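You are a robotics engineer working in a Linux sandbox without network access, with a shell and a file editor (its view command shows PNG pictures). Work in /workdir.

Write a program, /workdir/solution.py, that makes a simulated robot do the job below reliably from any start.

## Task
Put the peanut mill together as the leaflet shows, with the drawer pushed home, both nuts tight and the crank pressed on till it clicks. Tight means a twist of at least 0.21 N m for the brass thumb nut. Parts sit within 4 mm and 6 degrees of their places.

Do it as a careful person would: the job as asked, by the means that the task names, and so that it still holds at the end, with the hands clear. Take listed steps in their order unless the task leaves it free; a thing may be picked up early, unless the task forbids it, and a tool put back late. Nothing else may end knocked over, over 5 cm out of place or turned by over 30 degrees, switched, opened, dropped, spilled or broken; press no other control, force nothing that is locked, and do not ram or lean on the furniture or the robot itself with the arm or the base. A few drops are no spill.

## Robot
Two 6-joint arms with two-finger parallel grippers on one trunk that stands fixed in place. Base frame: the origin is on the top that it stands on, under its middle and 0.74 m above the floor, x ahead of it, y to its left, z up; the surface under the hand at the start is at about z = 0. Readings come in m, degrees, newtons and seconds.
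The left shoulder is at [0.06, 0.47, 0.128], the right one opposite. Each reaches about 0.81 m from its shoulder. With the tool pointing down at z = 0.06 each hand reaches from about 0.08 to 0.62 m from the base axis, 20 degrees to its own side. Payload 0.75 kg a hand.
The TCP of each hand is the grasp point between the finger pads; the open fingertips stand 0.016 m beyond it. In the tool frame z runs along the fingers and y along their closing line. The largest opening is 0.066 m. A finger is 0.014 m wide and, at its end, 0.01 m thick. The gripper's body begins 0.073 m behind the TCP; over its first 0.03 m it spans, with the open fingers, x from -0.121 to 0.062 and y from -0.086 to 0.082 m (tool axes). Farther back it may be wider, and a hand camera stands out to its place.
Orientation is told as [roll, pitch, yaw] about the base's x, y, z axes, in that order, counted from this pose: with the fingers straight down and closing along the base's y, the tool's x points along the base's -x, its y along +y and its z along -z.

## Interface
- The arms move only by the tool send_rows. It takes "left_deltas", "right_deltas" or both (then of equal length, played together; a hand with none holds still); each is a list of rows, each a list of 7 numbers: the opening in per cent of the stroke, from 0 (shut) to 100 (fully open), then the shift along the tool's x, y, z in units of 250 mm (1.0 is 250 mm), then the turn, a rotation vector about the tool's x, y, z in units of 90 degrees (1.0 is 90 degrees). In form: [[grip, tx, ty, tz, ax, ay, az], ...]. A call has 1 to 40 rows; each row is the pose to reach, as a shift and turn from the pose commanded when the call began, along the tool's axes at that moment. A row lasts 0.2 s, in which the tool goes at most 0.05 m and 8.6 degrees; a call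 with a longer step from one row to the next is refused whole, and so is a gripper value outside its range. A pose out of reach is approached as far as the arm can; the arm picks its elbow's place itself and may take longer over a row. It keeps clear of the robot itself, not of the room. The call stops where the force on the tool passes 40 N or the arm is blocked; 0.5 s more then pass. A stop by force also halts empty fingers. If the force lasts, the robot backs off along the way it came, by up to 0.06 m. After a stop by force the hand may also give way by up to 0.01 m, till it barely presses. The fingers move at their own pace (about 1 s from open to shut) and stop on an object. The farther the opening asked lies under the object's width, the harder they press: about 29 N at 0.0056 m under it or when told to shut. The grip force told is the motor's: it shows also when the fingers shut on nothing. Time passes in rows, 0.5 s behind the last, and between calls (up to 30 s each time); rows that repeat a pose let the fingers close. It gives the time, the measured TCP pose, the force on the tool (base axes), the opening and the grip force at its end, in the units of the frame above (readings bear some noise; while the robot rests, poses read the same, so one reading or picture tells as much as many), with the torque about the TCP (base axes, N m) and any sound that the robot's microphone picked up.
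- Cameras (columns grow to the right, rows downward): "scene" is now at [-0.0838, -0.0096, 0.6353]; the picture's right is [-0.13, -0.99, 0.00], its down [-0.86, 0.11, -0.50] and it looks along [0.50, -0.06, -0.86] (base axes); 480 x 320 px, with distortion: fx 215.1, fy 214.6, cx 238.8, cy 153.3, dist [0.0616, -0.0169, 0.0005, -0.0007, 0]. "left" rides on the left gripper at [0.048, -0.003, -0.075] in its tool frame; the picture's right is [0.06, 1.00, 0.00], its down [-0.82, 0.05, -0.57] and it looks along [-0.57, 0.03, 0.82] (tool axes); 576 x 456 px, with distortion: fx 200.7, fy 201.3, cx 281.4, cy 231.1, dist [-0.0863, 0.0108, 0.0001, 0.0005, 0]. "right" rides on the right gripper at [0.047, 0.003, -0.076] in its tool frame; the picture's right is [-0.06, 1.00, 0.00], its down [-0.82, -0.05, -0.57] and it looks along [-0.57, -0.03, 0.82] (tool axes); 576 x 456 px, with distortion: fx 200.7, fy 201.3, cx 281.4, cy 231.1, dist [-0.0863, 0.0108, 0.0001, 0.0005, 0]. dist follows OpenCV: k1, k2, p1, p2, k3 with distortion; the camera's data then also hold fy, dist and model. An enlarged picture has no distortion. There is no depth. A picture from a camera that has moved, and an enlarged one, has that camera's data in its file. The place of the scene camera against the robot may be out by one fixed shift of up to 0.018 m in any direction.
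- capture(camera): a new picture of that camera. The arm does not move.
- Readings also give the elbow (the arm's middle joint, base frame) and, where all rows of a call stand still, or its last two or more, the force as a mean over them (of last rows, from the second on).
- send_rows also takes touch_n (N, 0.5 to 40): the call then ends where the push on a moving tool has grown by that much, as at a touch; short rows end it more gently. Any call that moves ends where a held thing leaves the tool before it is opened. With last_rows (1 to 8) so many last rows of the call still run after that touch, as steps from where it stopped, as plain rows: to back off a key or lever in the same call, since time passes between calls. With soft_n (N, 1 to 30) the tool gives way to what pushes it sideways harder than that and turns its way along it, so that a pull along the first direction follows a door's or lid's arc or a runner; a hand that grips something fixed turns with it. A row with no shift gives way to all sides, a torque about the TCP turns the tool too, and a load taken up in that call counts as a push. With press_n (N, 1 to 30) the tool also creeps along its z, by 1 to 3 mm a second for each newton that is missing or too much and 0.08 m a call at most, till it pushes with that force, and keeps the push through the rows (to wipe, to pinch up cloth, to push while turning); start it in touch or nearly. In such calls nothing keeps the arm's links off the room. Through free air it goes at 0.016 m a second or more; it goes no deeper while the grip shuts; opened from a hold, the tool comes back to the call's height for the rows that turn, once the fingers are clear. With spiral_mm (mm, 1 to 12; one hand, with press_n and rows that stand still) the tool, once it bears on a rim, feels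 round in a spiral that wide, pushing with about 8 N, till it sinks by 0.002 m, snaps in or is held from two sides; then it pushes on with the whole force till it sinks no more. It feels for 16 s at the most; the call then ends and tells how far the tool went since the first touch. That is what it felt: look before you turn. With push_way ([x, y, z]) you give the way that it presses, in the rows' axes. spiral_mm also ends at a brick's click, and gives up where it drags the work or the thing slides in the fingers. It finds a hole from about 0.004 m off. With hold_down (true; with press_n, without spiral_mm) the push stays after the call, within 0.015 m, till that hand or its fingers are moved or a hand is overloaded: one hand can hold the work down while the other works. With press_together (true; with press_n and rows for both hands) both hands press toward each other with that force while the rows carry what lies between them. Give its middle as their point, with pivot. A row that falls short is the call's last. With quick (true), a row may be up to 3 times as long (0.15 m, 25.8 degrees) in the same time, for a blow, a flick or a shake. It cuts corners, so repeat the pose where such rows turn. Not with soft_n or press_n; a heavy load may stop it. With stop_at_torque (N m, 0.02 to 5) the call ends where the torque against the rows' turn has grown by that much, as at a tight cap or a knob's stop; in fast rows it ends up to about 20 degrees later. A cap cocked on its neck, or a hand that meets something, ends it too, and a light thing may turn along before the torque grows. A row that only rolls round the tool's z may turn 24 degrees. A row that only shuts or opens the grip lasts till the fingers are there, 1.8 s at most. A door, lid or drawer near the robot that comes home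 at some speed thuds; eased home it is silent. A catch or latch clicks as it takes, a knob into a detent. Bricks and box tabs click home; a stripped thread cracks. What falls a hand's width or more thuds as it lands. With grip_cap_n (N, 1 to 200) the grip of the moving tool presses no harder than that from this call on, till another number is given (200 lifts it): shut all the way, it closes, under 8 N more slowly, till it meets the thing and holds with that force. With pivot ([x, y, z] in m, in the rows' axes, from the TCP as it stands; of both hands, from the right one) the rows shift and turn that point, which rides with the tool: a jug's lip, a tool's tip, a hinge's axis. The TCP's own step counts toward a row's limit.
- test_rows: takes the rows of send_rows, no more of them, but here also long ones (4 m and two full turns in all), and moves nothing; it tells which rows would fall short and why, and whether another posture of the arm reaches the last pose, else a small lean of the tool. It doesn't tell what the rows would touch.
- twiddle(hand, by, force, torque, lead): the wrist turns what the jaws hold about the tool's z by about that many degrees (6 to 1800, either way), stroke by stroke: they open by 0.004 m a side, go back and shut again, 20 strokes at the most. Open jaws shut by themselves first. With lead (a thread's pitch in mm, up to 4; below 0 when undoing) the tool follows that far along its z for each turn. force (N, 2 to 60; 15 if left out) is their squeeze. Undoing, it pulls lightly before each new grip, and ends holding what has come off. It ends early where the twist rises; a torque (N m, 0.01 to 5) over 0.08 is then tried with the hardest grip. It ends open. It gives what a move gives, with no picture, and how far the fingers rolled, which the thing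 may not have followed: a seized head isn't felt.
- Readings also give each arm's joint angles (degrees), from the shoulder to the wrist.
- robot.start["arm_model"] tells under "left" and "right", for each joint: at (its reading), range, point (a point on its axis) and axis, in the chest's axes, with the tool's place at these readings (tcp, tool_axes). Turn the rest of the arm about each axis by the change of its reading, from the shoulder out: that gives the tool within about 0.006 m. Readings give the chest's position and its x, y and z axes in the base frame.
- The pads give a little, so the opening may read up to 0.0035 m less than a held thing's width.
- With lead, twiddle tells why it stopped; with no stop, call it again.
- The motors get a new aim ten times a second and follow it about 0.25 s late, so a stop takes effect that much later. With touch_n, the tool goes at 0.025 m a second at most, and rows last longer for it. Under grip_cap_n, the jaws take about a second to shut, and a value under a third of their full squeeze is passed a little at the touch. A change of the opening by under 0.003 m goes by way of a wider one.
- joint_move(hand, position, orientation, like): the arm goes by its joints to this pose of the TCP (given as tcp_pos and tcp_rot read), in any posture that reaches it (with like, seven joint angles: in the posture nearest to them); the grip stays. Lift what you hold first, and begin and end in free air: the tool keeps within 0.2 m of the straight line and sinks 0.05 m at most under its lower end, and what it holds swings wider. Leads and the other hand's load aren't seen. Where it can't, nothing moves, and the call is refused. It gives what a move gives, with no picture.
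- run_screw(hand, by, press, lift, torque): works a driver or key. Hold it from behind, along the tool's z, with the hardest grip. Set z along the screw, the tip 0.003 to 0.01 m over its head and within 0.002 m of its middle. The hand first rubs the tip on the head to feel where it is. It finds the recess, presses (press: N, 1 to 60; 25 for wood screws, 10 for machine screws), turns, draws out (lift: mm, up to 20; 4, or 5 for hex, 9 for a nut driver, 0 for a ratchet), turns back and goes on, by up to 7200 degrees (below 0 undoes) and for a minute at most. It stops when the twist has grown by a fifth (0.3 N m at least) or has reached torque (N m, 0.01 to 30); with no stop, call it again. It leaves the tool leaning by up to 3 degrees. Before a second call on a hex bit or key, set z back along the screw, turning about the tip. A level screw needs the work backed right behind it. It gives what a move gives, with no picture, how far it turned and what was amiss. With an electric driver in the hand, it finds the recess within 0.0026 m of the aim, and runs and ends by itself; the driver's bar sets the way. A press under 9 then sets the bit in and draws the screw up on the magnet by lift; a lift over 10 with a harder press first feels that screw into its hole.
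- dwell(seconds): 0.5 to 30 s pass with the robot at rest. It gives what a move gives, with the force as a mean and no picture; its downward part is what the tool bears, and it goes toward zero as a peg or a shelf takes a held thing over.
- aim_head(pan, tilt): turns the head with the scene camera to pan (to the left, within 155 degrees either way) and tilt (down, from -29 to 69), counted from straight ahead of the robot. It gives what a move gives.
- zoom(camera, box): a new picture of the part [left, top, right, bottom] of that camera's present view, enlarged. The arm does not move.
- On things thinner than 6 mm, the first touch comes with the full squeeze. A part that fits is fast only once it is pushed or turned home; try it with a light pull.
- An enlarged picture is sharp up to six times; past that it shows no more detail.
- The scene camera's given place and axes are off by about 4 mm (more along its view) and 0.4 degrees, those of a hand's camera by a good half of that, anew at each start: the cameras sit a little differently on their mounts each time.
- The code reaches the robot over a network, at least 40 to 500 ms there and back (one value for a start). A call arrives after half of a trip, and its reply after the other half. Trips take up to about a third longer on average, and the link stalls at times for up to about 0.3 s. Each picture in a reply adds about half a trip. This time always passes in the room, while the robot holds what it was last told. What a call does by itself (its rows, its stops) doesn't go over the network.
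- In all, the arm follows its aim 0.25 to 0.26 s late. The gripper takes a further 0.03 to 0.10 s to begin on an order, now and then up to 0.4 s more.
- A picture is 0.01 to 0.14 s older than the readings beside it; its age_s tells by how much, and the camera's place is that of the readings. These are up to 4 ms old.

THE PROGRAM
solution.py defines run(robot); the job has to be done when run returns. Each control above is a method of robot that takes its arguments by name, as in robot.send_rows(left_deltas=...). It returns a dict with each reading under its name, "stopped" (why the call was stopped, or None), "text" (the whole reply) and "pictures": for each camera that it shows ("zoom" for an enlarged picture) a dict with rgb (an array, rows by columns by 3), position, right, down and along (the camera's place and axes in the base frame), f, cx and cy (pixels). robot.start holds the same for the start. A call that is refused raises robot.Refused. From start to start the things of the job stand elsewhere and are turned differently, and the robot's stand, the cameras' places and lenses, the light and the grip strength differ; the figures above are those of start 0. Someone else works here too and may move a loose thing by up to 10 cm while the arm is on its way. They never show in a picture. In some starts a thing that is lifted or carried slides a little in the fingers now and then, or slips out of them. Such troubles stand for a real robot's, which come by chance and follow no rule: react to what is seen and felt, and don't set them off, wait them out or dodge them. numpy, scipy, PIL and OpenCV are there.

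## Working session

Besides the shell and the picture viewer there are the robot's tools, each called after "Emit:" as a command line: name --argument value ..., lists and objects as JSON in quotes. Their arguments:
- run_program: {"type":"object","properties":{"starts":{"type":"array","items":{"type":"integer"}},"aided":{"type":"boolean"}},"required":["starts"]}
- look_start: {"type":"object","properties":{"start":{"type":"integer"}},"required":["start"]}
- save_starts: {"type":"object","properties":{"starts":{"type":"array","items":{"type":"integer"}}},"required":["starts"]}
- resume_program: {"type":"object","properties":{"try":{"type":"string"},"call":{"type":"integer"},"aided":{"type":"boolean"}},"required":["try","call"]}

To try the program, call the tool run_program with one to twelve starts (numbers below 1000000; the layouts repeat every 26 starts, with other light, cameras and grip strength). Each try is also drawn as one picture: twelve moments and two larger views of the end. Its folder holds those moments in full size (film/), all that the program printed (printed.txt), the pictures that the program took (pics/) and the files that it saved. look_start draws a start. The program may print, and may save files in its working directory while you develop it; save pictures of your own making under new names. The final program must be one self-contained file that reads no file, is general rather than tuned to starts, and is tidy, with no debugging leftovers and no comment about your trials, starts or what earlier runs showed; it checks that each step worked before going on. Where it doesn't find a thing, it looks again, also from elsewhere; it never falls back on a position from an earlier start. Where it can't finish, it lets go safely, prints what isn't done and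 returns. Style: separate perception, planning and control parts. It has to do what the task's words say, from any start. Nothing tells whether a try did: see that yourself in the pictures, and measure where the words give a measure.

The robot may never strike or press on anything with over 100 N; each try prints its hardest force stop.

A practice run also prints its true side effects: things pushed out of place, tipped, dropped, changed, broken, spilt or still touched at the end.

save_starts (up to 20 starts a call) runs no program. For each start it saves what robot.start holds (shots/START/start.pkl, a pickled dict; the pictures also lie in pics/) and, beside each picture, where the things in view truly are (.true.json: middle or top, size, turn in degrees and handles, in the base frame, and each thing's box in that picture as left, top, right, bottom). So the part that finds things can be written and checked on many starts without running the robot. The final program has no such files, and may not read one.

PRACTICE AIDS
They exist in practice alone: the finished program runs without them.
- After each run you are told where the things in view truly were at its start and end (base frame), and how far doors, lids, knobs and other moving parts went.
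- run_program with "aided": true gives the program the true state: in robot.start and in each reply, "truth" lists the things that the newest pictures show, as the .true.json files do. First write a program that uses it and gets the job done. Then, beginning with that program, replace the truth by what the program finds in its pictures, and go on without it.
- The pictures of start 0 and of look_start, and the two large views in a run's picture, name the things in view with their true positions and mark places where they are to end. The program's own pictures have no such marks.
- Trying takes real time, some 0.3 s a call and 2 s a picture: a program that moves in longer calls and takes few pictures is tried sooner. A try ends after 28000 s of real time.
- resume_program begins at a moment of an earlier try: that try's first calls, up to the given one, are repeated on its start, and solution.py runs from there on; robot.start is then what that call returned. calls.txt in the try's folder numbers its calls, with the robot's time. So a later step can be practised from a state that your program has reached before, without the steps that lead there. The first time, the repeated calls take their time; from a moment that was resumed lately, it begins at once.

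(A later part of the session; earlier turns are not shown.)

```bash
cd /workdir/dev; cat kin.py plan.py parts.py link.py arm.py
```

```text
# ----------------------------------------------------------------------------
# Planning: arm kinematics
# ----------------------------------------------------------------------------
class Chain:
    """Forward and inverse kinematics of one arm, in the base frame, with six joint angles in radians."""

    MOVING = [0, 1, 3, 4, 5, 6]

    def __init__(self, start, hand):
        model = start["arm_model"][hand]
        chest = Pose(start["chest position"], Rotation.from_matrix(np.array(start["chest axes"]).T).as_matrix())
        self.rest = np.radians(model["at"])[self.MOVING]
        self.limits = np.radians(model["range"])[self.MOVING]
        self.points = chest(np.array(model["point"])[self.MOVING])
        self.axes = unit(np.array(model["axis"])[self.MOVING] @ chest.R.T)
        self.tool = chest * Pose(model["tcp"], Rotation.from_matrix(np.array(model["tool_axes"]).T).as_matrix())
        self.shoulder = self.points[1]

    def links(self, q):
        """The tool's pose and each joint's point and axis."""
        turns = Rotation.from_rotvec(self.axes * (q - self.rest)[:, None]).as_matrix()
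        R, p = np.eye(3), np.zeros(3)
        points, axes = np.zeros((6, 3)), np.zeros((6, 3))
        for j, turn in enumerate(turns):
            points[j], axes[j] = R @ self.points[j] + p, R @ self.axes[j]
            R = R @ turn
            p = points[j] - R @ self.points[j]
        return Pose(p, R) * self.tool, points, axes

    def forward(self, q):
        return self.links(q)[0]

    def jacobian(self, q):
        tool, points, axes = self.links(q)
        return np.c_[np.cross(axes, tool.p - points), axes].T

    def natural(self, pose):
        """The joint angles that give the pose with the elbow up and the forearm not rolled over, or None."""
        wrist = pose.p - 0.2 * pose.R[:, 2] - self.shoulder
        q = np.radians([0, 0, 90, 0, 70, 0])
        q[0] = np.arctan2(wrist[1], wrist[0]) * np.sign(self.axes[0, 2])
        tool, _, axes = self.links(q)
        q[5] = rotvec_of(rot_between(pose.R[:, 2], tool.R[:, 2]) @ pose.R @ tool.R.T) @ axes[5]
        return self.inverse(pose, q)

    def inverse(self, pose, q):
        """The joint angles nearest to q that give the pose, or None."""
        scale = vec(1, 1, 1, 0.2, 0.2, 0.2)
        for _ in range(40):
            error = pose.minus(self.forward(q)) * scale
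            if np.linalg.norm(error) < 1e-6:
                inside = np.all(q > self.limits[:, 0] + 0.02) and np.all(q < self.limits[:, 1] - 0.02)
                return q if inside else None
            J = self.jacobian(q) * scale[:, None]
            step = np.linalg.solve(J.T @ J + 1e-6 * np.eye(6), J.T @ error)
            q = q + step * min(1.0, 0.4 / np.abs(step).max())
        return None


def read_pose(readings, hand):
    turn = Rotation.from_euler("xyz", readings[hand + "_tcp_rot"], degrees=True).as_matrix()
    return Pose(readings[hand + "_tcp_pos"], turn @ TOOL_DOWN)
# ----------------------------------------------------------------------------
# Planning: paths, clearance and grasps
# ----------------------------------------------------------------------------
ROW_TIME = 0.2
PINCH = vec(2.5, 0, 9) * MM


def tool_axes(azimuth, lean=0.0, roll=0.0):
    """Fingers that point down and lean toward the azimuth; with no roll the camera is on the low side."""
    return about(EZ, azimuth) @ about(EY, -lean) @ TOOL_DOWN @ about(EZ, roll)


def bearing(source, target):
    return np.degrees(np.arctan2(target[1] - source[1], target[0] - source[0]))


def straight_path(chain, q, goal, speed, goal_angles=None):
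    """Joint angles, one set for each row, that take the tool along a straight line and ease in and out."""
    start = chain.forward(q)
    end = chain.inverse(goal, q) if goal_angles is None else goal_angles
    if end is None:
        raise Trouble("a pose is out of reach")
    length = max(np.linalg.norm(goal.p - start.p), 0.2 * np.abs(end - q).max())
    count = int(1.3 * length / (speed * ROW_TIME)) + 2
    path = []
    for t in np.arange(1, count + 1) / count:
        share = 0.4 * t + 0.3 * (1 - np.cos(np.pi * t))
        between = q + share * (end - q)
        R = chain.forward(between).R
        along = unit(start.R[:, 2] + share * (goal.R[:, 2] - start.R[:, 2]))
        angles = chain.inverse(Pose(start.p + share * (goal.p - start.p), rot_between(R[:, 2], along) @ R), between)
        path.append(between if angles is None or np.abs(angles - between).max() > 0.8 else angles)
    return path


class Planner:
    """Judges poses of a hand against the arm's reach and against everything that is known to stand around."""

    def __init__(self, sight):
        self.sight, self.belief, self.chains = sight, sight.belief, sight.link.chains
        feet = [Thing(ARM_FOOT, Pose(chain.shoulder * vec(1, 1, 0))) for chain in self.chains.values()]
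        self.fixtures = np.concatenate([thing.cloud(10 * MM) for thing in (Thing(POLE, Pose()), *feet)])

    def obstacles(self, *without):
        return np.concatenate([self.fixtures] + [thing.cloud(8 * MM) for thing in self.sight.things(*without)])

    @staticmethod
    def clearance(solids, pose, obstacles):
        near = obstacles[np.linalg.norm(obstacles - pose.p, axis=1) < 0.26]
        local = pose.inv()(near)
        return min(solid.distance(local).min(initial=0.1) for solid in solids)

    def strain(self, hand, pose):
        """A cost that grows toward the limits of the arm's reach and toward a straight wrist."""
        q = self.chains[hand].natural(pose)
        if q is None:
            return np.inf
        elbow, forearm, wrist, roll = np.abs(np.degrees(q[2:]))
        excess = vec((55 - elbow) / 15, (elbow - 150) / 15, (forearm - 60) / 30, (22 - wrist) / 10, (roll - 150) / 10)
        return np.sum(np.maximum(excess, 0) ** 2)

    def cost(self, hand, poses, gap, obstacles):
        """How awkward it is for the hand to take these poses."""
        solids, total = gripper(gap), 0.0
        for pose in poses:
            room = min(self.clearance(solids[:2], pose, obstacles) + 8 * MM, self.clearance(solids[2:], pose, obstacles),
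                       min(pose(solid.corners)[:, 2].min() for solid in solids[2:]) - 15 * MM)
            total += self.strain(hand, pose) + (max(0.0, 20 * MM - room) / (7 * MM)) ** 2
        return total

    def route(self, hand, goal, load=None):
        """Joint angles that take the hand up, across and down to the goal, clear of everything."""
        chain, q = self.chains[hand], self.belief.angles[hand] + self.belief.joint_error(hand)
        start = chain.forward(q)
        solids, obstacles = gripper(FULL_GAP), self.obstacles(hand, load)
        if load is not None:
            solids = solids + [Block(start.inv()(self.sight.thing(load).cloud(20 * MM)) / MM, UNKNOWN)]
        for height in min(start.p[2], goal.p[2]) + np.r_[-1, np.arange(0, 0.25, 0.015)]:
            ends = [Pose(np.r_[pose.p[:2], max(pose.p[2], height)], pose.R) for pose in (start, goal)]
            first, last = chain.inverse(ends[0], q), chain.natural(ends[1])
            if first is None or last is None:
                break
            across = straight_path(chain, first, ends[1], 0.13, last)
            rooms = [self.clearance(solids, chain.forward(angles), obstacles) for angles in (first, *across)]
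            if min(rooms) >= min(22 * MM, rooms[0] - 3 * MM, rooms[-1] - 3 * MM) and min(rooms) > 4 * MM:
                up = straight_path(chain, q, ends[0], 0.1) if ends[0].p[2] > start.p[2] else []
                down = straight_path(chain, last, goal, 0.08) if ends[1].p[2] > goal.p[2] else []
                return up + across + down
        raise Trouble(f"there is no free way for the {hand} hand")
# ----------------------------------------------------------------------------
# Planning: how each part is held and where it goes
# ----------------------------------------------------------------------------
@dataclass
class Grasp:
    """A hand's pose in the part's frame, the opening to come with, and how wide the part is there."""
    tool: Pose
    opening: float
    width: float
    standoff: float
    penalty: float = 0.0


@dataclass
class Seat:
    """A part's place in the mill's frame, and the heights at which it meets something on its way down."""
    place: Pose
    entries: tuple


def seat_at(place, *entries):
    return Seat(Pose(vec(*place) * MM), tuple(vec(*entries) * MM))


SEATS = {"drawer": seat_at((-56.1, 0, 14)),
         "ring": seat_at((0, 0, 74), 80.2),
         "spindle": seat_at((0, 0, 74), 125),
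         "hopper": seat_at((0, 0, 95.5), 192, 109.5),
         "near nut": seat_at((0, STUD_Y, 100), 109.5),
         "far nut": seat_at((0, -STUD_Y, 100), 109.5),
         "cover": seat_at((0, 0, 144.5), 192, 176),
         "crank": seat_at((0, 0, 175), 192)}


def pinching(point, axes, pinch=PINCH):
    """The tool's pose that has the middle of its pads at the point (mm)."""
    return Pose(vec(*point) * MM - axes @ pinch, axes)


def grasps_for(name):
    """The ways to take a part that stands upright."""
    circle = range(0, 360, 15)
    if name == "drawer":
        return [Grasp(pinching((22, side * 38.3, 30), tool_axes(0)), 30 * MM, 3.4 * MM, 50 * MM, 0.3 * (side < 0))
                for side in (1, -1)]
    if name == "ring":
        return [Grasp(pinching((0, 0, 19), tool_axes(turn, 25)), FULL_GAP, 56 * MM, 45 * MM) for turn in circle]
    if name == "spindle":
        return [Grasp(pinching((0, 0, 58), tool_axes(turn, 30)), 50 * MM, 18 * MM, 55 * MM) for turn in circle]
    if name == "hopper":
        return [Grasp(pinching(about(EZ, turn) @ vec(-41, 0, 44), tool_axes(turn, 26, -90)), 28 * MM, 4 * MM,
                      50 * MM) for turn in circle]
    if name == "cover":
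        return [Grasp(pinching((0, 0, 21.5), tool_axes(turn, 30)), 56 * MM, 30 * MM, 45 * MM) for turn in circle]
    if name == "crank":
        return [Grasp(pinching((0, 0, 13), tool_axes(90, 20)), 50 * MM, 25.8 * MM, 45 * MM)]
    return [Grasp(pinching((0, 0, 12.5), tool_axes(turn), PINCH * EZ), 52 * MM, 27.6 * MM, 45 * MM) for turn in circle]


def backed_off(tool, distance):
    return tool.shifted(-distance * tool.R[:, 2])


def tool_for(place, tool_in_part, azimuth=None):
    """The tool's pose that puts the part at the place; a round part is turned so as to give the azimuth."""
    tool = place * tool_in_part
    if azimuth is None:
        return tool
    turn = about(place.R[:, 2], azimuth - bearing(tool.R[:, 0], (0, 0)))
    return Pose(place.p + turn @ (tool.p - place.p), turn @ tool.R)


def drawer_entry(depth, swing):
    """The drawer's pose in the mill's frame with its back `depth` (mm) inside; it comes in askew by `swing`."""
    turn = swing * np.clip((25 - depth) / 25, 0, 1)
    inside = max(0.0, depth + 40 * abs(np.sin(np.radians(turn))))
    back = vec(-56.1 + depth, inside * np.tan(np.radians(turn)) / 2, 16.5) * MM
    return upright(back, turn) * Pose(vec(-97, 0, 0) * MM)


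def drawer_depths(swing):
    return [-10 - 40 * abs(np.sin(np.radians(swing))), 0, 12, 25, 50]
# ----------------------------------------------------------------------------
# Control: the link to the robot
# ----------------------------------------------------------------------------
class Link:
    """Makes the robot's calls and passes the newest joint readings on to the belief."""

    def __init__(self, robot):
        self.robot, self.readings = robot, robot.start
        self.chains = {hand: Chain(robot.start, hand) for hand in HANDS}
        self.belief = Belief(self.chains, {hand: self._angles(hand) for hand in HANDS})

    def _angles(self, hand):
        """The joint readings, refined by the finer reading of the tool's pose."""
        rough = np.radians(self.readings[hand + "_joint angles"])[Chain.MOVING]
        fine = self.chains[hand].inverse(read_pose(self.readings, hand), rough)
        return rough if fine is None or np.abs(fine - rough).max() > 0.05 else fine

    def call(self, name, **arguments):
        try:
            reply = getattr(self.robot, name)(**arguments)
        except self.robot.Refused as refusal:
            raise Trouble(f"the robot refused a call: {refusal}") from refusal
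        if "clock" in reply:
            self.readings = reply
            for hand in HANDS:
                self.belief.read_joints(hand, self._angles(hand))
        return reply

    def gap(self, hand):
        return self.readings[hand + "_finger_gap"]
# ----------------------------------------------------------------------------
# Control: moving an arm
# ----------------------------------------------------------------------------
FULL_GAP = 66 * MM
DEAD_BAND = np.radians([0.34, 0.5, 0.42, 0.14, 0.2, 0.22])
TREMOR = np.radians(0.17)


class Friction:
    """How far the command has to lead each soft joint: a sag, plus a dead band in the direction of travel.

    Both are learnt from the moves in free air, by one small Kalman filter for each joint.
    """

    def __init__(self):
        self.sag, self.band = np.zeros(6), DEAD_BAND.copy()
        self.P = np.array([np.diag([band, 0.3 * band]) ** 2 for band in DEAD_BAND])

    def loosen(self, sag, band=0.0):
        self.P[:, 0, 0] += sag ** 2
        self.P[:, 1, 1] += band ** 2

    def learn(self, lead, sense):
        H = np.c_[np.ones(6), sense]
        PH = np.einsum("jab,jb->ja", self.P, H)
        gain = PH / (np.sum(H * PH, 1) + (TREMOR * (3 - 2 * np.abs(sense))) ** 2)[:, None]
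        step = gain * (lead - self.sag - sense * self.band)[:, None]
        self.sag = self.sag + step[:, 0]
        self.band = np.clip(self.band + step[:, 1], 0.4 * DEAD_BAND, 2 * DEAD_BAND)
        self.P -= gain[:, :, None] * PH[:, None, :]


class Arm:
    """One arm. Poses given to it are true ones: it allows for the joints' offsets and for their friction."""

    def __init__(self, link, hand):
        self.link, self.hand = link, hand
        self.belief, self.chain = link.belief, link.chains[hand]
        self.friction, self.sense = Friction(), np.zeros(6)
        self.aim = self.angles.copy()
        self.opening = FULL_GAP

    @property
    def angles(self):
        return self.belief.angles[self.hand]

    @property
    def true_angles(self):
        return self.angles + self.belief.joint_error(self.hand)

    @property
    def pose(self):
        return self.belief.pose(self.hand)

    @property
    def gap(self):
        return self.link.gap(self.hand)

    def send(self, poses, **options):
        """Send rows, given as poses relative to the commanded pose."""
        grip = float(np.clip(100 * self.opening / FULL_GAP, 0, 100))
        rows = [[grip, *map(float, pose.p / 0.25), *map(float, rotvec_of(pose.R) / (np.pi / 2))] for pose in poses]
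        return self.link.call("send_rows", **{self.hand + "_deltas": rows}, **options)

    def set_opening(self, opening):
        self.opening = opening
        self.friction.loosen(0.3 * DEAD_BAND)
        return self.send([Pose()] * 2)

    def forget_aim(self):
        """After a call in which the robot has changed the command by itself."""
        self.friction.sag = np.zeros(6)
        self.friction.loosen(DEAD_BAND)
        self.aim = self.angles + self.sense * self.friction.band

    def follow(self, path, touching=False):
        """Go through the true joint angles of the path."""
        targets = np.array(path) - self.belief.joint_error(self.hand)
        friction, before, commands = self.friction, self.angles.copy(), []
        for previous, target in zip([before, *targets], targets):
            self.sense = np.clip(self.sense + (target - previous) / (0.4 * TREMOR), -1, 1)
            commands.append(target + friction.sag + self.sense * friction.band)
        commands = self._subdivided(commands) + commands[-1:]
        for first in range(0, len(commands), 40):
            part, origin = commands[first:first + 40], self.chain.forward(self.aim).inv()
            reply = self.send([origin * self.chain.forward(q) for q in part])
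            self.aim = part[-1]
            if reply["stopped"]:
                self.forget_aim()
                raise Trouble(f"the {self.hand} arm was stopped: {reply['stopped']}")
        moved = np.linalg.norm(self.angles - before)
        friction.loosen(0.015 * moved, 0.2 * moved * DEAD_BAND)
        if not touching:
            friction.learn(self.aim - self.angles, self.sense)
        return reply

    def _subdivided(self, commands):
        """The commands with more put between them where a step would be too long for one row."""
        result = []
        for a, b in zip([self.aim, *commands], commands):
            step = self.chain.forward(b).minus(self.chain.forward(a))
            pieces = int(max(np.linalg.norm(step[:3]) / 0.042, np.linalg.norm(step[3:]) / 0.13)) + 1
            result += list(np.linspace(a, b, pieces + 1)[1:])
        return result

    def glide(self, *goals, speed=0.04, touching=False):
        """Move the tool in straight lines through the goals, at about that many metres a second."""
        path = [self.true_angles]
        for goal in goals:
            path += straight_path(self.chain, path[-1], goal, speed)
        return self.follow(path[1:], touching)

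    def miss(self, goal, point=(0, 0, 0)):
        """How far a point of the tool is from its place (m), a turn counting by its effect at 40 mm."""
        pose = self.pose
        return np.hypot(np.linalg.norm(pose(point) - goal(point)), 0.04 * np.linalg.norm(goal.minus(pose)[3:]))

    def settle(self, goal, tolerance=1.3 * MM, point=(0, 0, 0), speed=0.04):
        """Move to a pose in free air and correct it a few times."""
        for _ in range(4):
            if self.miss(goal, point) > tolerance:
                self.glide(goal, speed=speed)

    def press(self, way, force, seconds=1.0, **options):
        """Let the tool creep along `way` (base axes) until it pushes with that force."""
        push_way = [float(v) for v in self.chain.forward(self.aim).R.T @ way]
        rows = [Pose()] * int(np.clip(seconds / ROW_TIME, 2, 40))
        reply = self.send(rows, press_n=force, push_way=push_way, **options)
        self.forget_aim()
        return reply
```

```bash
cd /workdir/dev; cat job.py devtail.py build.py off.py bundle.py; cat /tmp/tr.py
```

```text
# ----------------------------------------------------------------------------
# The job
# ----------------------------------------------------------------------------
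NUDGED = spread((8, 8, 1), 1.0, 8)
SLIPPED = spread(4, 5, 5)
REST = {"left": Pose((0.30, 0.40, 0.24), tool_axes(-15)), "right": Pose((0.30, -0.36, 0.24), tool_axes(25))}


class Job:
    def __init__(self, robot):
        self.link = Link(robot)
        self.belief = self.link.belief
        self.sight = Sight(self.link)
        self.planner = Planner(self.sight)
        self.arms = {hand: Arm(self.link, hand) for hand in HANDS}

    # Looking ----------------------------------------------------------------
    def survey(self):
        views = {side: self.sight.survey(area) for side, area in TABLE_HALVES.items()}
        for name, side in (("body", "left"), ("cover", "right"), ("ring", "right"), ("crank", "right"),
                           ("hopper", "right"), ("drawer", "left"), ("near nut", "left"), ("far nut", "left"),
                           ("spindle", "right")):
            sides = sorted(TABLE_HALVES, key=lambda other: other != side)
            if not any(self.sight.find(views[half], name, TABLE_HALVES[half]) for half in sides):
                raise Trouble(f"the {name} is not to be seen")

    def calibrate(self, hand):
        """Show the mill and the fingers to the hand's camera."""
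        mill = self.belief.pose("body")
        azimuth = bearing(self.link.chains[hand].shoulder, mill.p)
        back = about(EZ, azimuth) @ vec(-0.06, 0, 0.19)
        self.travel(hand, Pose(mill.p + back, tool_axes(azimuth, 5)))
        tips = self.belief.pose(hand)([(0, y, z) for y in (-0.045, 0.045) for z in (0, 0.02)])
        view = self.sight.picture(hand, np.r_[self.sight.thing("body").cloud(0.05), tips], 15 * MM)
        if not (self.sight.measure(view, hand) and self.sight.measure(view, "body", NUDGED)):
            raise Trouble("the mill is not where it was")

    def look_at(self, hand, name, slack=NUDGED):
        view = self.sight.picture(hand, self.sight.thing(name).cloud(0.02), 14 * MM)
        return self.sight.measure(view, name, slack)

    def look_at_work(self, hand, name, focus):
        """Measure the mill and the held part against each other, from the hand and from above."""
        points = np.r_[self.sight.thing(name).cloud(0.02), self.belief.pose("body")(focus)]
        seen = {"body": False, name: False}
        for camera in (hand, "scene"):
            if camera == "scene":
                points = np.r_[points, self.sight.thing("body").cloud(0.05)]
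            view = self.sight.picture(camera, points, 8 * MM)
            seen["body"] |= self.sight.measure(view, "body", NUDGED)
            seen[name] |= self.sight.measure(view, name, SLIPPED)
        if not all(seen.values()):
            raise Trouble(f"the mill or the {name} is not to be seen")

    # Moving -----------------------------------------------------------------
    def travel(self, hand, goal, load=None):
        self.arms[hand].follow(self.planner.route(hand, goal, load))

    def rest(self, hand):
        if np.linalg.norm(self.arms[hand].pose.p - REST[hand].p) > 0.05:
            self.travel(hand, REST[hand])

    def holding(self, hand, name):
        """The tool's pose in the frame of the part that it holds."""
        return self.belief.pose(name).inv() * self.belief.pose(hand)

    def pick(self, hand, name, later_cost=lambda grasp: 0.0):
        arm = self.arms[hand]
        part, obstacles = self.belief.pose(name), self.planner.obstacles(hand, name)
        grasp = min(grasps_for(name), key=lambda g: g.penalty + later_cost(g) + self.planner.cost(
            hand, [part * g.tool, backed_off(part * g.tool, g.standoff)], g.opening, obstacles))
        arm.opening = grasp.opening
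        self.travel(hand, backed_off(part * grasp.tool, grasp.standoff))
        if not self.look_at(hand, name):
            raise Trouble(f"the {name} is not where it was")
        arm.settle(backed_off(self.belief.pose(name) * grasp.tool, 0.6 * grasp.standoff), 3 * MM)
        if not self.look_at(hand, name):
            raise Trouble(f"the {name} is not where it was")
        arm.settle(self.belief.pose(name) * grasp.tool, speed=0.03)
        arm.set_opening(0.0)
        if not -4.5 * MM < arm.gap - grasp.width < 4 * MM:
            raise Trouble(f"the {name} is not in the fingers")
        self.belief.put(name, self.belief.pose(name), spread(1.5, 2, 2), hand)
        arm.glide(arm.pose.shifted(30 * MM * EZ))
        return grasp

    def release(self, hand, name, grasp):
        arm = self.arms[hand]
        self.belief.put(name, self.belief.pose(name), spread(1.5, 1.5, 2), "body")
        arm.set_opening(min(grasp.opening, grasp.width + 16 * MM))
        arm.glide(backed_off(arm.pose, grasp.standoff), speed=0.05)

    def push_to(self, hand, goal, way):
        """Move to a pose that may be blocked. Returns how far the tool stays short of it along `way`."""
        arm = self.arms[hand]
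        arm.glide(goal, speed=0.015, touching=True)
        return (goal.p - arm.pose.p) @ way

    # The steps --------------------------------------------------------------
    def fit_drawer(self):
        hand, name, arm = "left", "drawer", self.arms["left"]
        mill = self.belief.pose("body")
        swing = min((0, -8, 8, -14, 14, -20, 20), key=lambda s: abs(s) / 8 + sum(max(0.0, 9 - 1000 * np.min(np.linalg.norm(
            Thing(DRAWER[-1:], mill * drawer_entry(d, s)).cloud(4 * MM)[:, None] - self.planner.fixtures, axis=2)))
            for d in drawer_depths(s)))
        entries = [drawer_entry(depth, swing) for depth in drawer_depths(swing)]
        obstacles = self.planner.obstacles(hand, name, "body")
        grasp = self.pick(hand, name, lambda g: self.planner.cost(hand, [mill * entries[0] * g.tool], g.width, obstacles))

        def tool(entry, lift=0.0):
            return (self.belief.pose("body") * entry).shifted(lift * EZ) * self.holding(hand, name)

        focus = vec((-56, 60, 73), (-56, -60, 73), (30, 60, 73), (30, -60, 73)) * MM
        self.travel(hand, tool(entries[0], 20 * MM), name)
        self.look_at_work(hand, name, focus)
        arm.settle(tool(entries[0]))
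        self.look_at_work(hand, name, focus)
        arm.settle(tool(entries[0]))
        for entry in entries[1:]:
            if self.push_to(hand, tool(entry), mill.R[:, 0]) > 4 * MM:
                raise Trouble("the drawer catches")
        self.push_to(hand, tool(entries[-1], -3 * MM), -EZ)
        self.release(hand, name, grasp)
        self.push_drawer_home()

    def push_drawer_home(self):
        hand, arm = "left", self.arms["left"]
        if not self.look_at(hand, "drawer"):
            raise Trouble("the drawer is not to be seen")
        mill = self.belief.pose("body")
        out = SEATS["drawer"].place.p[0] - (mill.inv() * self.belief.pose("drawer")).p[0]
        obstacles = self.planner.obstacles(hand, "drawer")

        def behind_knob(azimuth, distance):
            return mill * pinching((-56.1 - 32.1 - 7 - distance / MM, 0, 38), tool_axes(azimuth))

        azimuth = min(range(-45, 46, 15), key=lambda a: abs(a) / 60 + self.planner.cost(
            hand, [behind_knob(a, out + 10 * MM), behind_knob(a, 0)], 0.0, obstacles))
        arm.opening = 0.0
        self.travel(hand, behind_knob(azimuth, out + 12 * MM))
        arm.settle(behind_knob(azimuth, out + 8 * MM), 2 * MM)
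        for distance in (out / 2, 6 * MM, 0, -3 * MM, -6 * MM, -9 * MM):
            if self.push_to(hand, behind_knob(azimuth, distance), mill.R[:, 0]) > 2.5 * MM and distance < 1 * MM:
                break
        arm.glide(behind_knob(azimuth, 15 * MM))
        arm.opening = FULL_GAP
        arm.glide(behind_knob(azimuth, 15 * MM).shifted(60 * MM * EZ), speed=0.08)
        self.belief.put("drawer", mill * SEATS["drawer"].place, spread((2, 2, 0.5), 0.5, 2), "body")
        self.check_seated(hand, "drawer")

    def check_seated(self, hand, name):
        view = self.sight.picture(hand, self.sight.thing(name).cloud(0.02), 30 * MM)
        self.sight.measure(view, "body")
        self.sight.measure(view, name, SLIPPED)

    def stack(self, name, hand="right"):
        """Take a part and lower it onto the mill."""
        arm, seat = self.arms[hand], SEATS[name]
        mill = self.belief.pose("body")
        azimuth = None if SHAPES[name].period else bearing(arm.chain.shoulder, mill(seat.place.p))

        def place(height):
            return self.belief.pose("body") * Pose(np.r_[seat.place.p[:2], height])

        def tool(height):
            return tool_for(place(height), self.holding(hand, name), azimuth)

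        obstacles = self.planner.obstacles(hand, name)
        grasp = self.pick(hand, name, lambda g: 0.0 if azimuth is not None else sum(self.planner.strain(
            hand, tool_for(place(height), g.tool)) for height in (seat.place.p[2], 0.21)))
        focus = seat.place.p * vec(1, 1, 0) + vec((-55, -55, 73), (55, 55, 73), (-55, 55, 73), (55, -55, 73)) * MM
        self.travel(hand, tool(seat.entries[0] + 22 * MM), name)
        self.look_at_work(hand, name, focus)
        point = self.holding(hand, name).inv().p
        for entry in seat.entries:
            for _ in range(3):
                arm.glide(tool(entry + 12 * MM), tool(entry + 6 * MM), speed=0.03)
                self.look_at_work(hand, name, focus)
                if arm.miss(tool(self.height(name)), point) < 1.5 * MM:
                    break
            arm.glide(tool(entry + 5 * MM), tool(entry - 3 * MM), speed=0.015, touching=True)
        for _ in range(3):
            arm.press(-EZ, 4, (self.height(name) - seat.place.p[2]) / 0.014 + 1)
            if self.height(name) > seat.place.p[2] + 3 * MM:
                arm.press(-EZ, 8, spiral_mm=4)
            self.look_at_work(hand, name, focus)
            if self.height(name) < seat.place.p[2] + 3 * MM:
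                break
        self.release(hand, name, grasp)
        self.check_seated(hand, name)

    def height(self, name):
        return (self.belief.pose("body").inv() * self.belief.pose(name)).p[2]


def run(robot):
    job = Job(robot)
    job.survey()


# ============================ DEV ONLY ============================
import pickle as _pk, time as _time, traceback as _tb, base64 as _b64, zlib as _zl
np.set_printoptions(suppress=True, precision=2, linewidth=200)
class _D: calls=0; pics=0; job=None; log=open('log.txt','w'); views=[]; cur=None; truth=None
def _say(*a):
    print('[%d %.0fs]'%(_D.calls,_D.job.link.readings['clock'] if _D.job else 0),*a,file=_D.log,flush=True)
def _wrap(cls,name):
    def deco(f):
        orig=getattr(cls,name); setattr(cls,name,lambda self,*a,**k:f(orig,self,*a,**k))
    return deco
def _p6(P): return '%s %s'%((P.p*1000).round(1),np.degrees(rotvec_of(P.R)).round(1))
def _s6(s): return '%s %s'%((s[:3]*1000).round(1),np.degrees(s[3:]).round(1))
@_wrap(Link,'call')
def _(orig,self,name,**k):
    _D.calls+=1; r=orig(self,name,**k)
    if r.get('truth'): _D.truth=r['truth']
    extra=[l for l in r['text'].split('\n') if not l.startswith(('clock','left_','right_','chest','head pan','left joints','right joints'))]
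    if name!='zoom' and (extra or r['stopped']): _say('   ',name,{a:b for a,b in k.items() if 'deltas' not in a},r['stopped'],' / '.join(extra)[:400])
    return r
@_wrap(Arm,'follow')
def _(orig,self,path,touching=False):
    goal=self.chain.forward(path[-1]); d=np.linalg.norm(goal.p-self.pose.p)*1000
    try: return orig(self,path,touching)
    finally:
        R=self.link.readings
        _say('  move',self.hand[0],'T' if touching else ' ','%5.1f'%d,'to',(goal.p*1000).round(0),'err',_s6(self.pose.minus(goal)),'F',np.array(R[self.hand+'_force']).round(0),'gap %.1f'%(self.gap*1000),
             *(('dq',np.degrees(self.true_angles-path[-1]).round(2),np.degrees(self.friction.band).round(2)) if DEV.get('dq') else ()))
@_wrap(Arm,'set_opening')
def _(orig,self,o):
    r=orig(self,o); _say('  grip',self.hand[0],'%.0f'%(o*1000),'gap %.1f'%(self.gap*1000),'force',r[self.hand+'_grip_force']); return r
@_wrap(Arm,'press')
def _(orig,self,way,force,*a,**k):
    P=self.pose; t=self.link.readings['clock']; r=orig(self,way,force,*a,**k)
    _say('  press',self.hand[0],force,k,'moved',_s6(self.pose.minus(P)),'F',np.array(r[self.hand+'_force']).round(0),'%.1fs'%(r['clock']-t),*[(n,_p6(self.belief.pose('body').inv()*self.belief.pose(n))) for n,p in self.belief.parent.items() if p==self.hand and n in SHAPES]); return r
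def _flush():
    if _D.cur is not None: cv2.imwrite('v%03d.jpg'%_D.cur[2],_D.cur[1]); _D.cur=None
@_wrap(Sight,'picture')
def _(orig,self,*a,**k):
    _flush(); v=orig(self,*a,**k); v.number=_D.calls
    _D.views.append((_D.calls,v.camera,_pk.dumps(_state(_D.job))))
    return v
_hunt=hunt_pose; _last=[]
def hunt_pose(*a,**k):
    f=_hunt(*a,**k); _last.append(f); return f
@_wrap(Sight,'measure')
def _(orig,self,view,name,slack=None):
    before=self.belief.pose(view.camera).inv()*self.belief.pose(name); _last.clear(); t=_time.time()
    ok=orig(self,view,name,slack)
    cam=self.belief.pose(view.camera); view.pose=cam; now=self.belief.pose(name); step=now.minus(cam*before)
    rel='' if name in HANDS or name=='body' or not self.belief.knows('body') else 'in mill '+_p6(self.belief.pose('body').inv()*now)
    _say(' see',view.camera[:5],name,'OK' if ok else 'FAIL',' '.join('%.2f/%d'%(f.support,f.count) for f in _last),'moved',_s6(step),rel,'f%.0f %.1fs'%(view.f[0],_time.time()-t))
    if _D.cur is None or _D.cur[0] is not view:
        _flush(); _D.cur=[view,cv2.resize(view.rgb[:,:,::-1].copy(),None,fx=1.5,fy=1.5,interpolation=cv2.INTER_CUBIC),view.number]
    th=Thing(fingertips(self.link.gap(name)),now) if name in HANDS else self.thing(name)
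    o=Outline(view,th,self.things(name))
    if len(o):
        for p in (o.in_picture(now)[0]+.5)*1.5-.5: cv2.circle(_D.cur[1],(int(p[0]*16),int(p[1]*16)),14,((255,255,0) if name=='body' else (0,255,0)) if ok else (0,0,255),-1,cv2.LINE_AA,4)
    return ok
def _state(job):
    b=job.belief
    return dict(x=b.x,P=b.P,slots=b.slots,nominal={k:(v.p,v.R) for k,v in b.nominal.items()},parent=b.parent,angles=b.angles,
                arms={h:(a.aim,a.opening,a.sense,vars(a.friction)) for h,a in job.arms.items()},gaps={h:job.link.gap(h) for h in HANDS},calls=_D.calls,
                extra={k:v for k,v in vars(job).items() if k not in('link','belief','sight','planner','arms')})
def _restore(job,s):
    b=job.belief; b.x,b.P,b.slots,b.parent,b.angles=s['x'],s['P'],s['slots'],s['parent'],s['angles']; b.nominal={k:Pose(*v) for k,v in s['nominal'].items()}
    for h,v in s['arms'].items():
        a=job.arms[h]; a.aim,a.opening=v[:2]
        if len(v)>2: a.sense=v[2]; vars(a.friction).update(v[3])
    _D.calls=s['calls']; vars(job).update(s['extra'])
def checkpoint(label):
    st={k:v for k,v in _D.start.items() if k!='truth'}; st['pictures']={c:{**p,'rgb':np.zeros_like(p['rgb'])} for c,p in st['pictures'].items()}
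    open('ck%d.bin'%_D.calls,'wb').write(_zl.compress(_pk.dumps((st,_state(_D.job))))); _say('=== checkpoint',_D.calls,label,'offsets',*[np.degrees(_D.job.belief.joint_error(h)).round(1) for h in HANDS])
def truth(*names):
    for t in _D.truth or []:
        if any(n in t['name'] for n in names): _say('   truth',{k:v for k,v in t.items() if k not in('box','size')})
@_wrap(Job,'__init__')
def _(orig,self,robot):
    if DEV.get('state'):
        st,s=_pk.loads(_zl.decompress(_b64.b64decode(DEV['state']))); now=robot.start; robot.start=st; _D.start=st
        orig(self,robot); _D.job=self; _restore(self,s)
        if 'clock' in now: self.link.readings=now
        else: self.link.readings=robot.dwell(seconds=0.5); _D.calls+=1
    else:
        _D.start=robot.start; orig(self,robot); _D.job=self
for _n in DEV.get('trace',()):
    def _mk(n):
        @_wrap(Job,n)
        def _(orig,self,*a,**k):
            if n in DEV.get('marks',()): checkpoint('%s %s'%(n,[x for x in a if isinstance(x,str)]))
            else: _say('---',n,[x for x in a if isinstance(x,str)])
            try: return orig(self,*a,**k)
            except Trouble as e: _say('!!! trouble in',n,':',e); raise
    if hasattr(Job,_n): _mk(_n)
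_run=globals().get('trial',run)
def run(robot):
    t=_time.time()
    try: _run(robot)
    except Exception: _say(_tb.format_exc()); print(_tb.format_exc()[-600:])
    finally:
        _flush()
        if _D.job: checkpoint('end')
        _pk.dump(_D.views,open('views.pkl','wb')); _say('real time %.0f'%(_time.time()-t))
"""build.py [final | dev] [trial file] [checkpoint file]"""
import sys,base64,os
sys.argv[2:]=[a if a=='-' else os.path.abspath(a) for a in sys.argv[2:]]; os.chdir('/workdir/dev')
mods='head geo mat solids shapes edges search belief sight kin plan parts link arm job'.split()
src='\n\n'.join(open(m+'.py').read().rstrip('\n')+'\n' for m in mods)
if sys.argv[1]=='dev':
    DEV=dict(trace='survey calibrate pick release fit_drawer push_drawer_home stack check_seated fit_nut hand_over press_crank refind screw attempt'.split(),
             marks='calibrate fit_drawer push_drawer_home stack fit_nut hand_over press_crank screw'.split(),dq=os.environ.get('DQ'))
    if len(sys.argv)>2 and sys.argv[2]!='-': src+='\n\n'+open(sys.argv[2]).read()
    if len(sys.argv)>3: DEV['state']=base64.b64encode(open(sys.argv[3],'rb').read()).decode()
    src+='\nDEV=%r\n'%DEV+open('devtail.py').read()
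open('/workdir/solution.py','w').write(src)
compile(src,'solution.py','exec'); print('built',len(src.split('\n')),'lines')
"""offline replay: from off import *; job,view=load(run,call)"""
import pickle,zlib,glob,json,os,sys,time,types
MODS='head geo mat solids shapes edges search belief sight kin plan parts link arm job'.split()
for _m in MODS: exec(compile(open(f'/workdir/dev/{_m}.py').read(),_m,'exec'))
np.set_printoptions(suppress=True,precision=2,linewidth=190)
def loadpic(path):
    p=json.load(open(path[:-4]+'.json')); p['rgb']=cv2.imread(path)[:,:,::-1].copy()
    for k in ('position','right','down','along'): p[k]=np.array(p[k])
    return p
def restore(job,s):
    b=job.belief; b.x,b.P,b.slots,b.parent,b.angles=s['x'].copy(),s['P'].copy(),s['slots'],s['parent'],s['angles']; b.nominal={k:Pose(*v) for k,v in s['nominal'].items()}
    job.link.readings={**job.link.readings,**{h+'_finger_gap':g for h,g in s['gaps'].items()}}; vars(job).update(s['extra'])
def rundir(run): return glob.glob('/workdir/runs/%03d_*'%run)[0] if isinstance(run,int) else '/workdir/runs/'+run
def jobof(run,ck=None):
    d=rundir(run); st,s=pickle.loads(zlib.decompress(open(d+'/ck%d.bin'%ck if ck else glob.glob(d+'/ck*.bin')[0],'rb').read()))
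    job=Job(types.SimpleNamespace(start=st)); restore(job,s); return job
def views(run): return pickle.load(open(rundir(run)+'/views.pkl','rb'))
def load(run,call):
    job=jobof(run); V=views(run); k=[v[0] for v in V].index(call); restore(job,pickle.loads(V[k][2]))
    files=sorted(f for f in glob.glob(rundir(run)+'/pics/*zoom.png'))
    view=View(loadpic(files[k-len(V)]),V[k][1]); view.pose=job.belief.pose(view.camera); return job,view
def draw(view,things,others=(),scale=1.5,img=None,col=(0,255,0)):
    if img is None: img=cv2.resize(view.rgb[:,:,::-1].copy(),None,fx=scale,fy=scale,interpolation=cv2.INTER_CUBIC)
    for t in things:
        o=Outline(view,t,[x for x in list(things)+list(others) if x is not t])
        if len(o):
            for p in (o.in_picture(t.pose)[0]+.5)*scale-.5: cv2.circle(img,(int(p[0]*16),int(p[1]*16)),14,col,-1,cv2.LINE_AA,4)
    return img
def tile(ims,cols,out='/tmp/m.png'):
    h=max(i.shape[0] for i in ims); w=max(i.shape[1] for i in ims); M=np.zeros(((len(ims)+cols-1)//cols*h,cols*w,3),np.uint8)
    for k,i in enumerate(ims):
        r,c=divmod(k,cols); M[r*h:r*h+i.shape[0],c*w:c*w+i.shape[1]]=i
    cv2.imwrite(out,M)
def s6(s): return '%s %s'%((s[:3]*1000).round(1),np.degrees(s[3:]).round(1))
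def p6(P): return s6(np.r_[P.p,rotvec_of(P.R)])
from off import *
def gen(solids, eye, counts):
    it=iter(counts); return np.concatenate([p for s in solids for p,_ in s.outline(eye, lambda l: next(it))])
def bundle(make, dims, free, groups, reaches=(6,5,4,3,3,2,2), sig=3.0):
    """groups: dicts(view,pose,others)"""
    dims=dict(dims); nf=len(free); d0=np.array([dims[k] for k in free],float)
    for reach in reaches:
        rows=[];offs=[];ws=[]; solids=make(dims); pert=[make({**dims,k:dims[k]+0.02}) for k in free]
        for gi,g in enumerate(groups):
            pose,v=g['pose'],g['view']; o=Outline(v,Thing(solids,pose),g['others'])
            if len(o)<3: continue
            found,val=o.search(pose,reach); uv,n=o.in_picture(pose)
            eye=pose.inv()(v.pose.p); pixel=max(np.linalg.norm(pose.p-v.pose.p),0.06)/v.f[0]; counts=[]; sp=np.clip(2.5*MM/pixel,2.5,6.0)
            def cnt(l): counts.append(int(np.clip(l/(pixel*sp),3,90))); return counts[-1]
            [p for s in solids for p in s.outline(eye,cnt)]
            J=np.zeros((len(o),nf+6*len(groups)))
            for j,ps in enumerate(pert):
                try: J[:,j]=np.sum((v.project(pose(gen(ps,eye,counts)[o.index]))-uv)*n,1)/0.02
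                except Exception: pass
            J[:,:nf][np.abs(J[:,:nf])>50]=0
            J[:,nf+6*gi:nf+6*gi+6]=o.jacobian(pose)
            rows.append(J);offs.append(found);ws.append(o.weight*certainty(val))
        J,offs,ws=map(np.concatenate,(rows,offs,ws)); step=np.zeros(J.shape[1])
        K=np.diag(np.r_[np.ones(nf)/sig**2,np.tile([1/.01**2]*3+[1/.05**2]*3,len(groups))])
        drift=np.r_[np.array([dims[k] for k in free])-d0,np.zeros(6*len(groups))]
        for sc in (1,.6,.4,.3,.3,.3,.3):
            w=ws/(1+((offs-J@step)/max(reach*sc,.7))**2)**2/2.0**2
            H=(J.T*w)@J+K; step=np.linalg.solve(H,J.T@(w*offs)-K@drift)
        for j,k in enumerate(free): dims[k]+=step[j]
        for gi,g in enumerate(groups): g['pose']=g['pose'].nudged(step[nf+6*gi:nf+6*gi+6])
        sup=np.sum(ws*(np.abs(offs-J@step)<1.3))/len(ws)
    sd=np.sqrt(np.diag(np.linalg.inv(H)))
    print('support %.2f'%sup, ', '.join('%s=%.2f(%.2f)'%(k,dims[k],sd[j]) for j,k in enumerate(free)))
    return dims
def group(run,call,name,slack=None,start=None,first=()):
    job,view=load(run,call); s=job.sight
    for n in first: s.measure(view,n,NUDGED)
    view.pose=job.belief.pose(view.camera); th=s.thing(name)
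    if start is not None: th=th.at(job.belief.pose('body')*start)
    f=hunt_pose(view,th,job.belief.doubt(name,view.camera)+(spread(1,1,1) if slack is None else slack),s.things(name))
    print(run,call,name,'%.2f'%f.support,f.count,p6(job.belief.pose('body').inv()*f.pose))
    return dict(view=view,pose=f.pose,others=s.things(name),support=f.support,job=job)
def trial(robot):
    job=Job(robot); rec=[]
    if not job.belief.knows('body'): job.survey()
    mill=job.belief.pose('body')
    def cyc(arm):
        q0=arm.aim.copy(); out=[]
        for v in (1,-1,1,-1,0):
            q=q0+np.radians(1.3*v)*vec(1,-1,1,1,-1,1)
            o=arm.chain.forward(arm.aim).inv()
            arm.send([o*arm.chain.forward(x) for x in np.linspace(arm.aim,q,4)[1:]]); arm.aim=q; out.append(q-arm.angles)
        arm.sense[:]=vec(1,-1,1,1,-1,1)
        rec.append((arm.hand,q0,np.array(out),arm.chain.links(q0)[1],arm.chain.forward(q0).p)); _pk.dump(rec,open('rec.pkl','wb'))
    job.rest('right')
    for hand in ('left','right'):
        arm=job.arms[hand]; az=bearing(arm.chain.shoulder,mill.p)
        if DEV.get('state') is None: job.calibrate(hand)
        side=1 if hand=='left' else -1; up=0.05 if DEV.get('state') else 0
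        for off,lean,roll,z in (((-0.05,0),15,0,.19),((-0.09,0),0,-80,.17),((-0.09,0),0,80,.17),((-0.12,0.05),25,0,.13),((-0.14,-0.07),0,-45,.15)):
            P=Pose(mill.p+about(EZ,az)@vec(*off,z+up),tool_axes(az,lean,roll))
            try: job.travel(hand,P)
            except Trouble as e: _say(e); continue
            cyc(arm)
            v=job.sight.picture(hand,mill(vec((0,0,.2 if up else .12),(0,.1,.1),(0,-.1,.1),(.05,0,.07),(-.06,0,.03))),0.01); job.sight.measure(v,'body')
        for p,lean in (((0.05,0.2,0.16),0),((0.22,0.3,0.18),20),((0.14,0.28,0.3),20)):
            p=vec(*p)*vec(1,side,1)
            try: job.travel(hand,Pose(p,tool_axes(bearing(arm.chain.shoulder,p),lean))); cyc(arm)
            except Trouble as e: _say(e)
        job.rest(hand)
    v=job.sight.picture('scene',mill(vec((0,0,.2 if up else .12),(0,.1,.1),(0,-.1,.1),(.05,0,.07),(-.09,0,.0))),0.01); job.sight.measure(v,'body')
```

```bash
cd /workdir; ls start0 start0/pics pics shots runs/012_start0 runs/012_start0/film runs/007_start0 | head -150; cat runs/012_start0/calls.txt | head -5
```

```text
pics:

runs/007_start0:
calls.txt
ck101.bin
ck3.bin
ck37.bin
ck49.bin
ck5.bin
ck51.bin
film
film.png
log.txt
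pics
printed.txt
solution.py
v001.jpg
v002.jpg
v005.jpg
v007.jpg
v010.jpg
v020.jpg
v021.jpg
v028.jpg
v029.jpg
v038.jpg
v048.jpg
v051.jpg
v053.jpg
v060.jpg
v070.jpg
v071.jpg
v078.jpg
v079.jpg
v086.jpg
v087.jpg
v094.jpg
v095.jpg
v097.jpg
v098.jpg
v101.jpg
views.pkl

runs/012_start0:
calls.txt
ck112.bin
ck157.bin
ck49.bin
ck51.bin
ck77.bin
film
film.png
log.txt
pics
printed.txt
solution.py
v051.jpg
v053.jpg
v055.jpg
v061.jpg
v062.jpg
v064.jpg
v065.jpg
v067.jpg
v068.jpg
v072.jpg
v073.jpg
v076.jpg
v079.jpg
v081.jpg
v088.jpg
v089.jpg
v091.jpg
v092.jpg
v094.jpg
v095.jpg
v099.jpg
v100.jpg
v103.jpg
v104.jpg
v107.jpg
v108.jpg
v111.jpg
v114.jpg
v118.jpg
v123.jpg
v124.jpg
v126.jpg
v127.jpg
v129.jpg
v130.jpg
v133.jpg
v134.jpg
v136.jpg
v137.jpg
v139.jpg
v140.jpg
v144.jpg
v145.jpg
v148.jpg
v149.jpg
v152.jpg
v153.jpg
v156.jpg
views.pkl

runs/012_start0/film:
00_0s.png
01_47s.png
02_78s.png
03_100s.png
04_134s.png
05_167s.png
06_230s.png
07_277s.png
08_366s.png
09_421s.png
10_524s.png
11_564s.png

shots:
0
1
10
11
12
2
3
4
5
6
7
8
9

start0:
pics

start0/pics:
000_left.json
000_left.png
000_right.json
000_right.png
000_scene.json
000_scene.png
1 0.3 s zoom
2 0.8 s zoom
3 32.1 s send_rows
4 37.8 s send_rows
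5 38.0 s zoom
```

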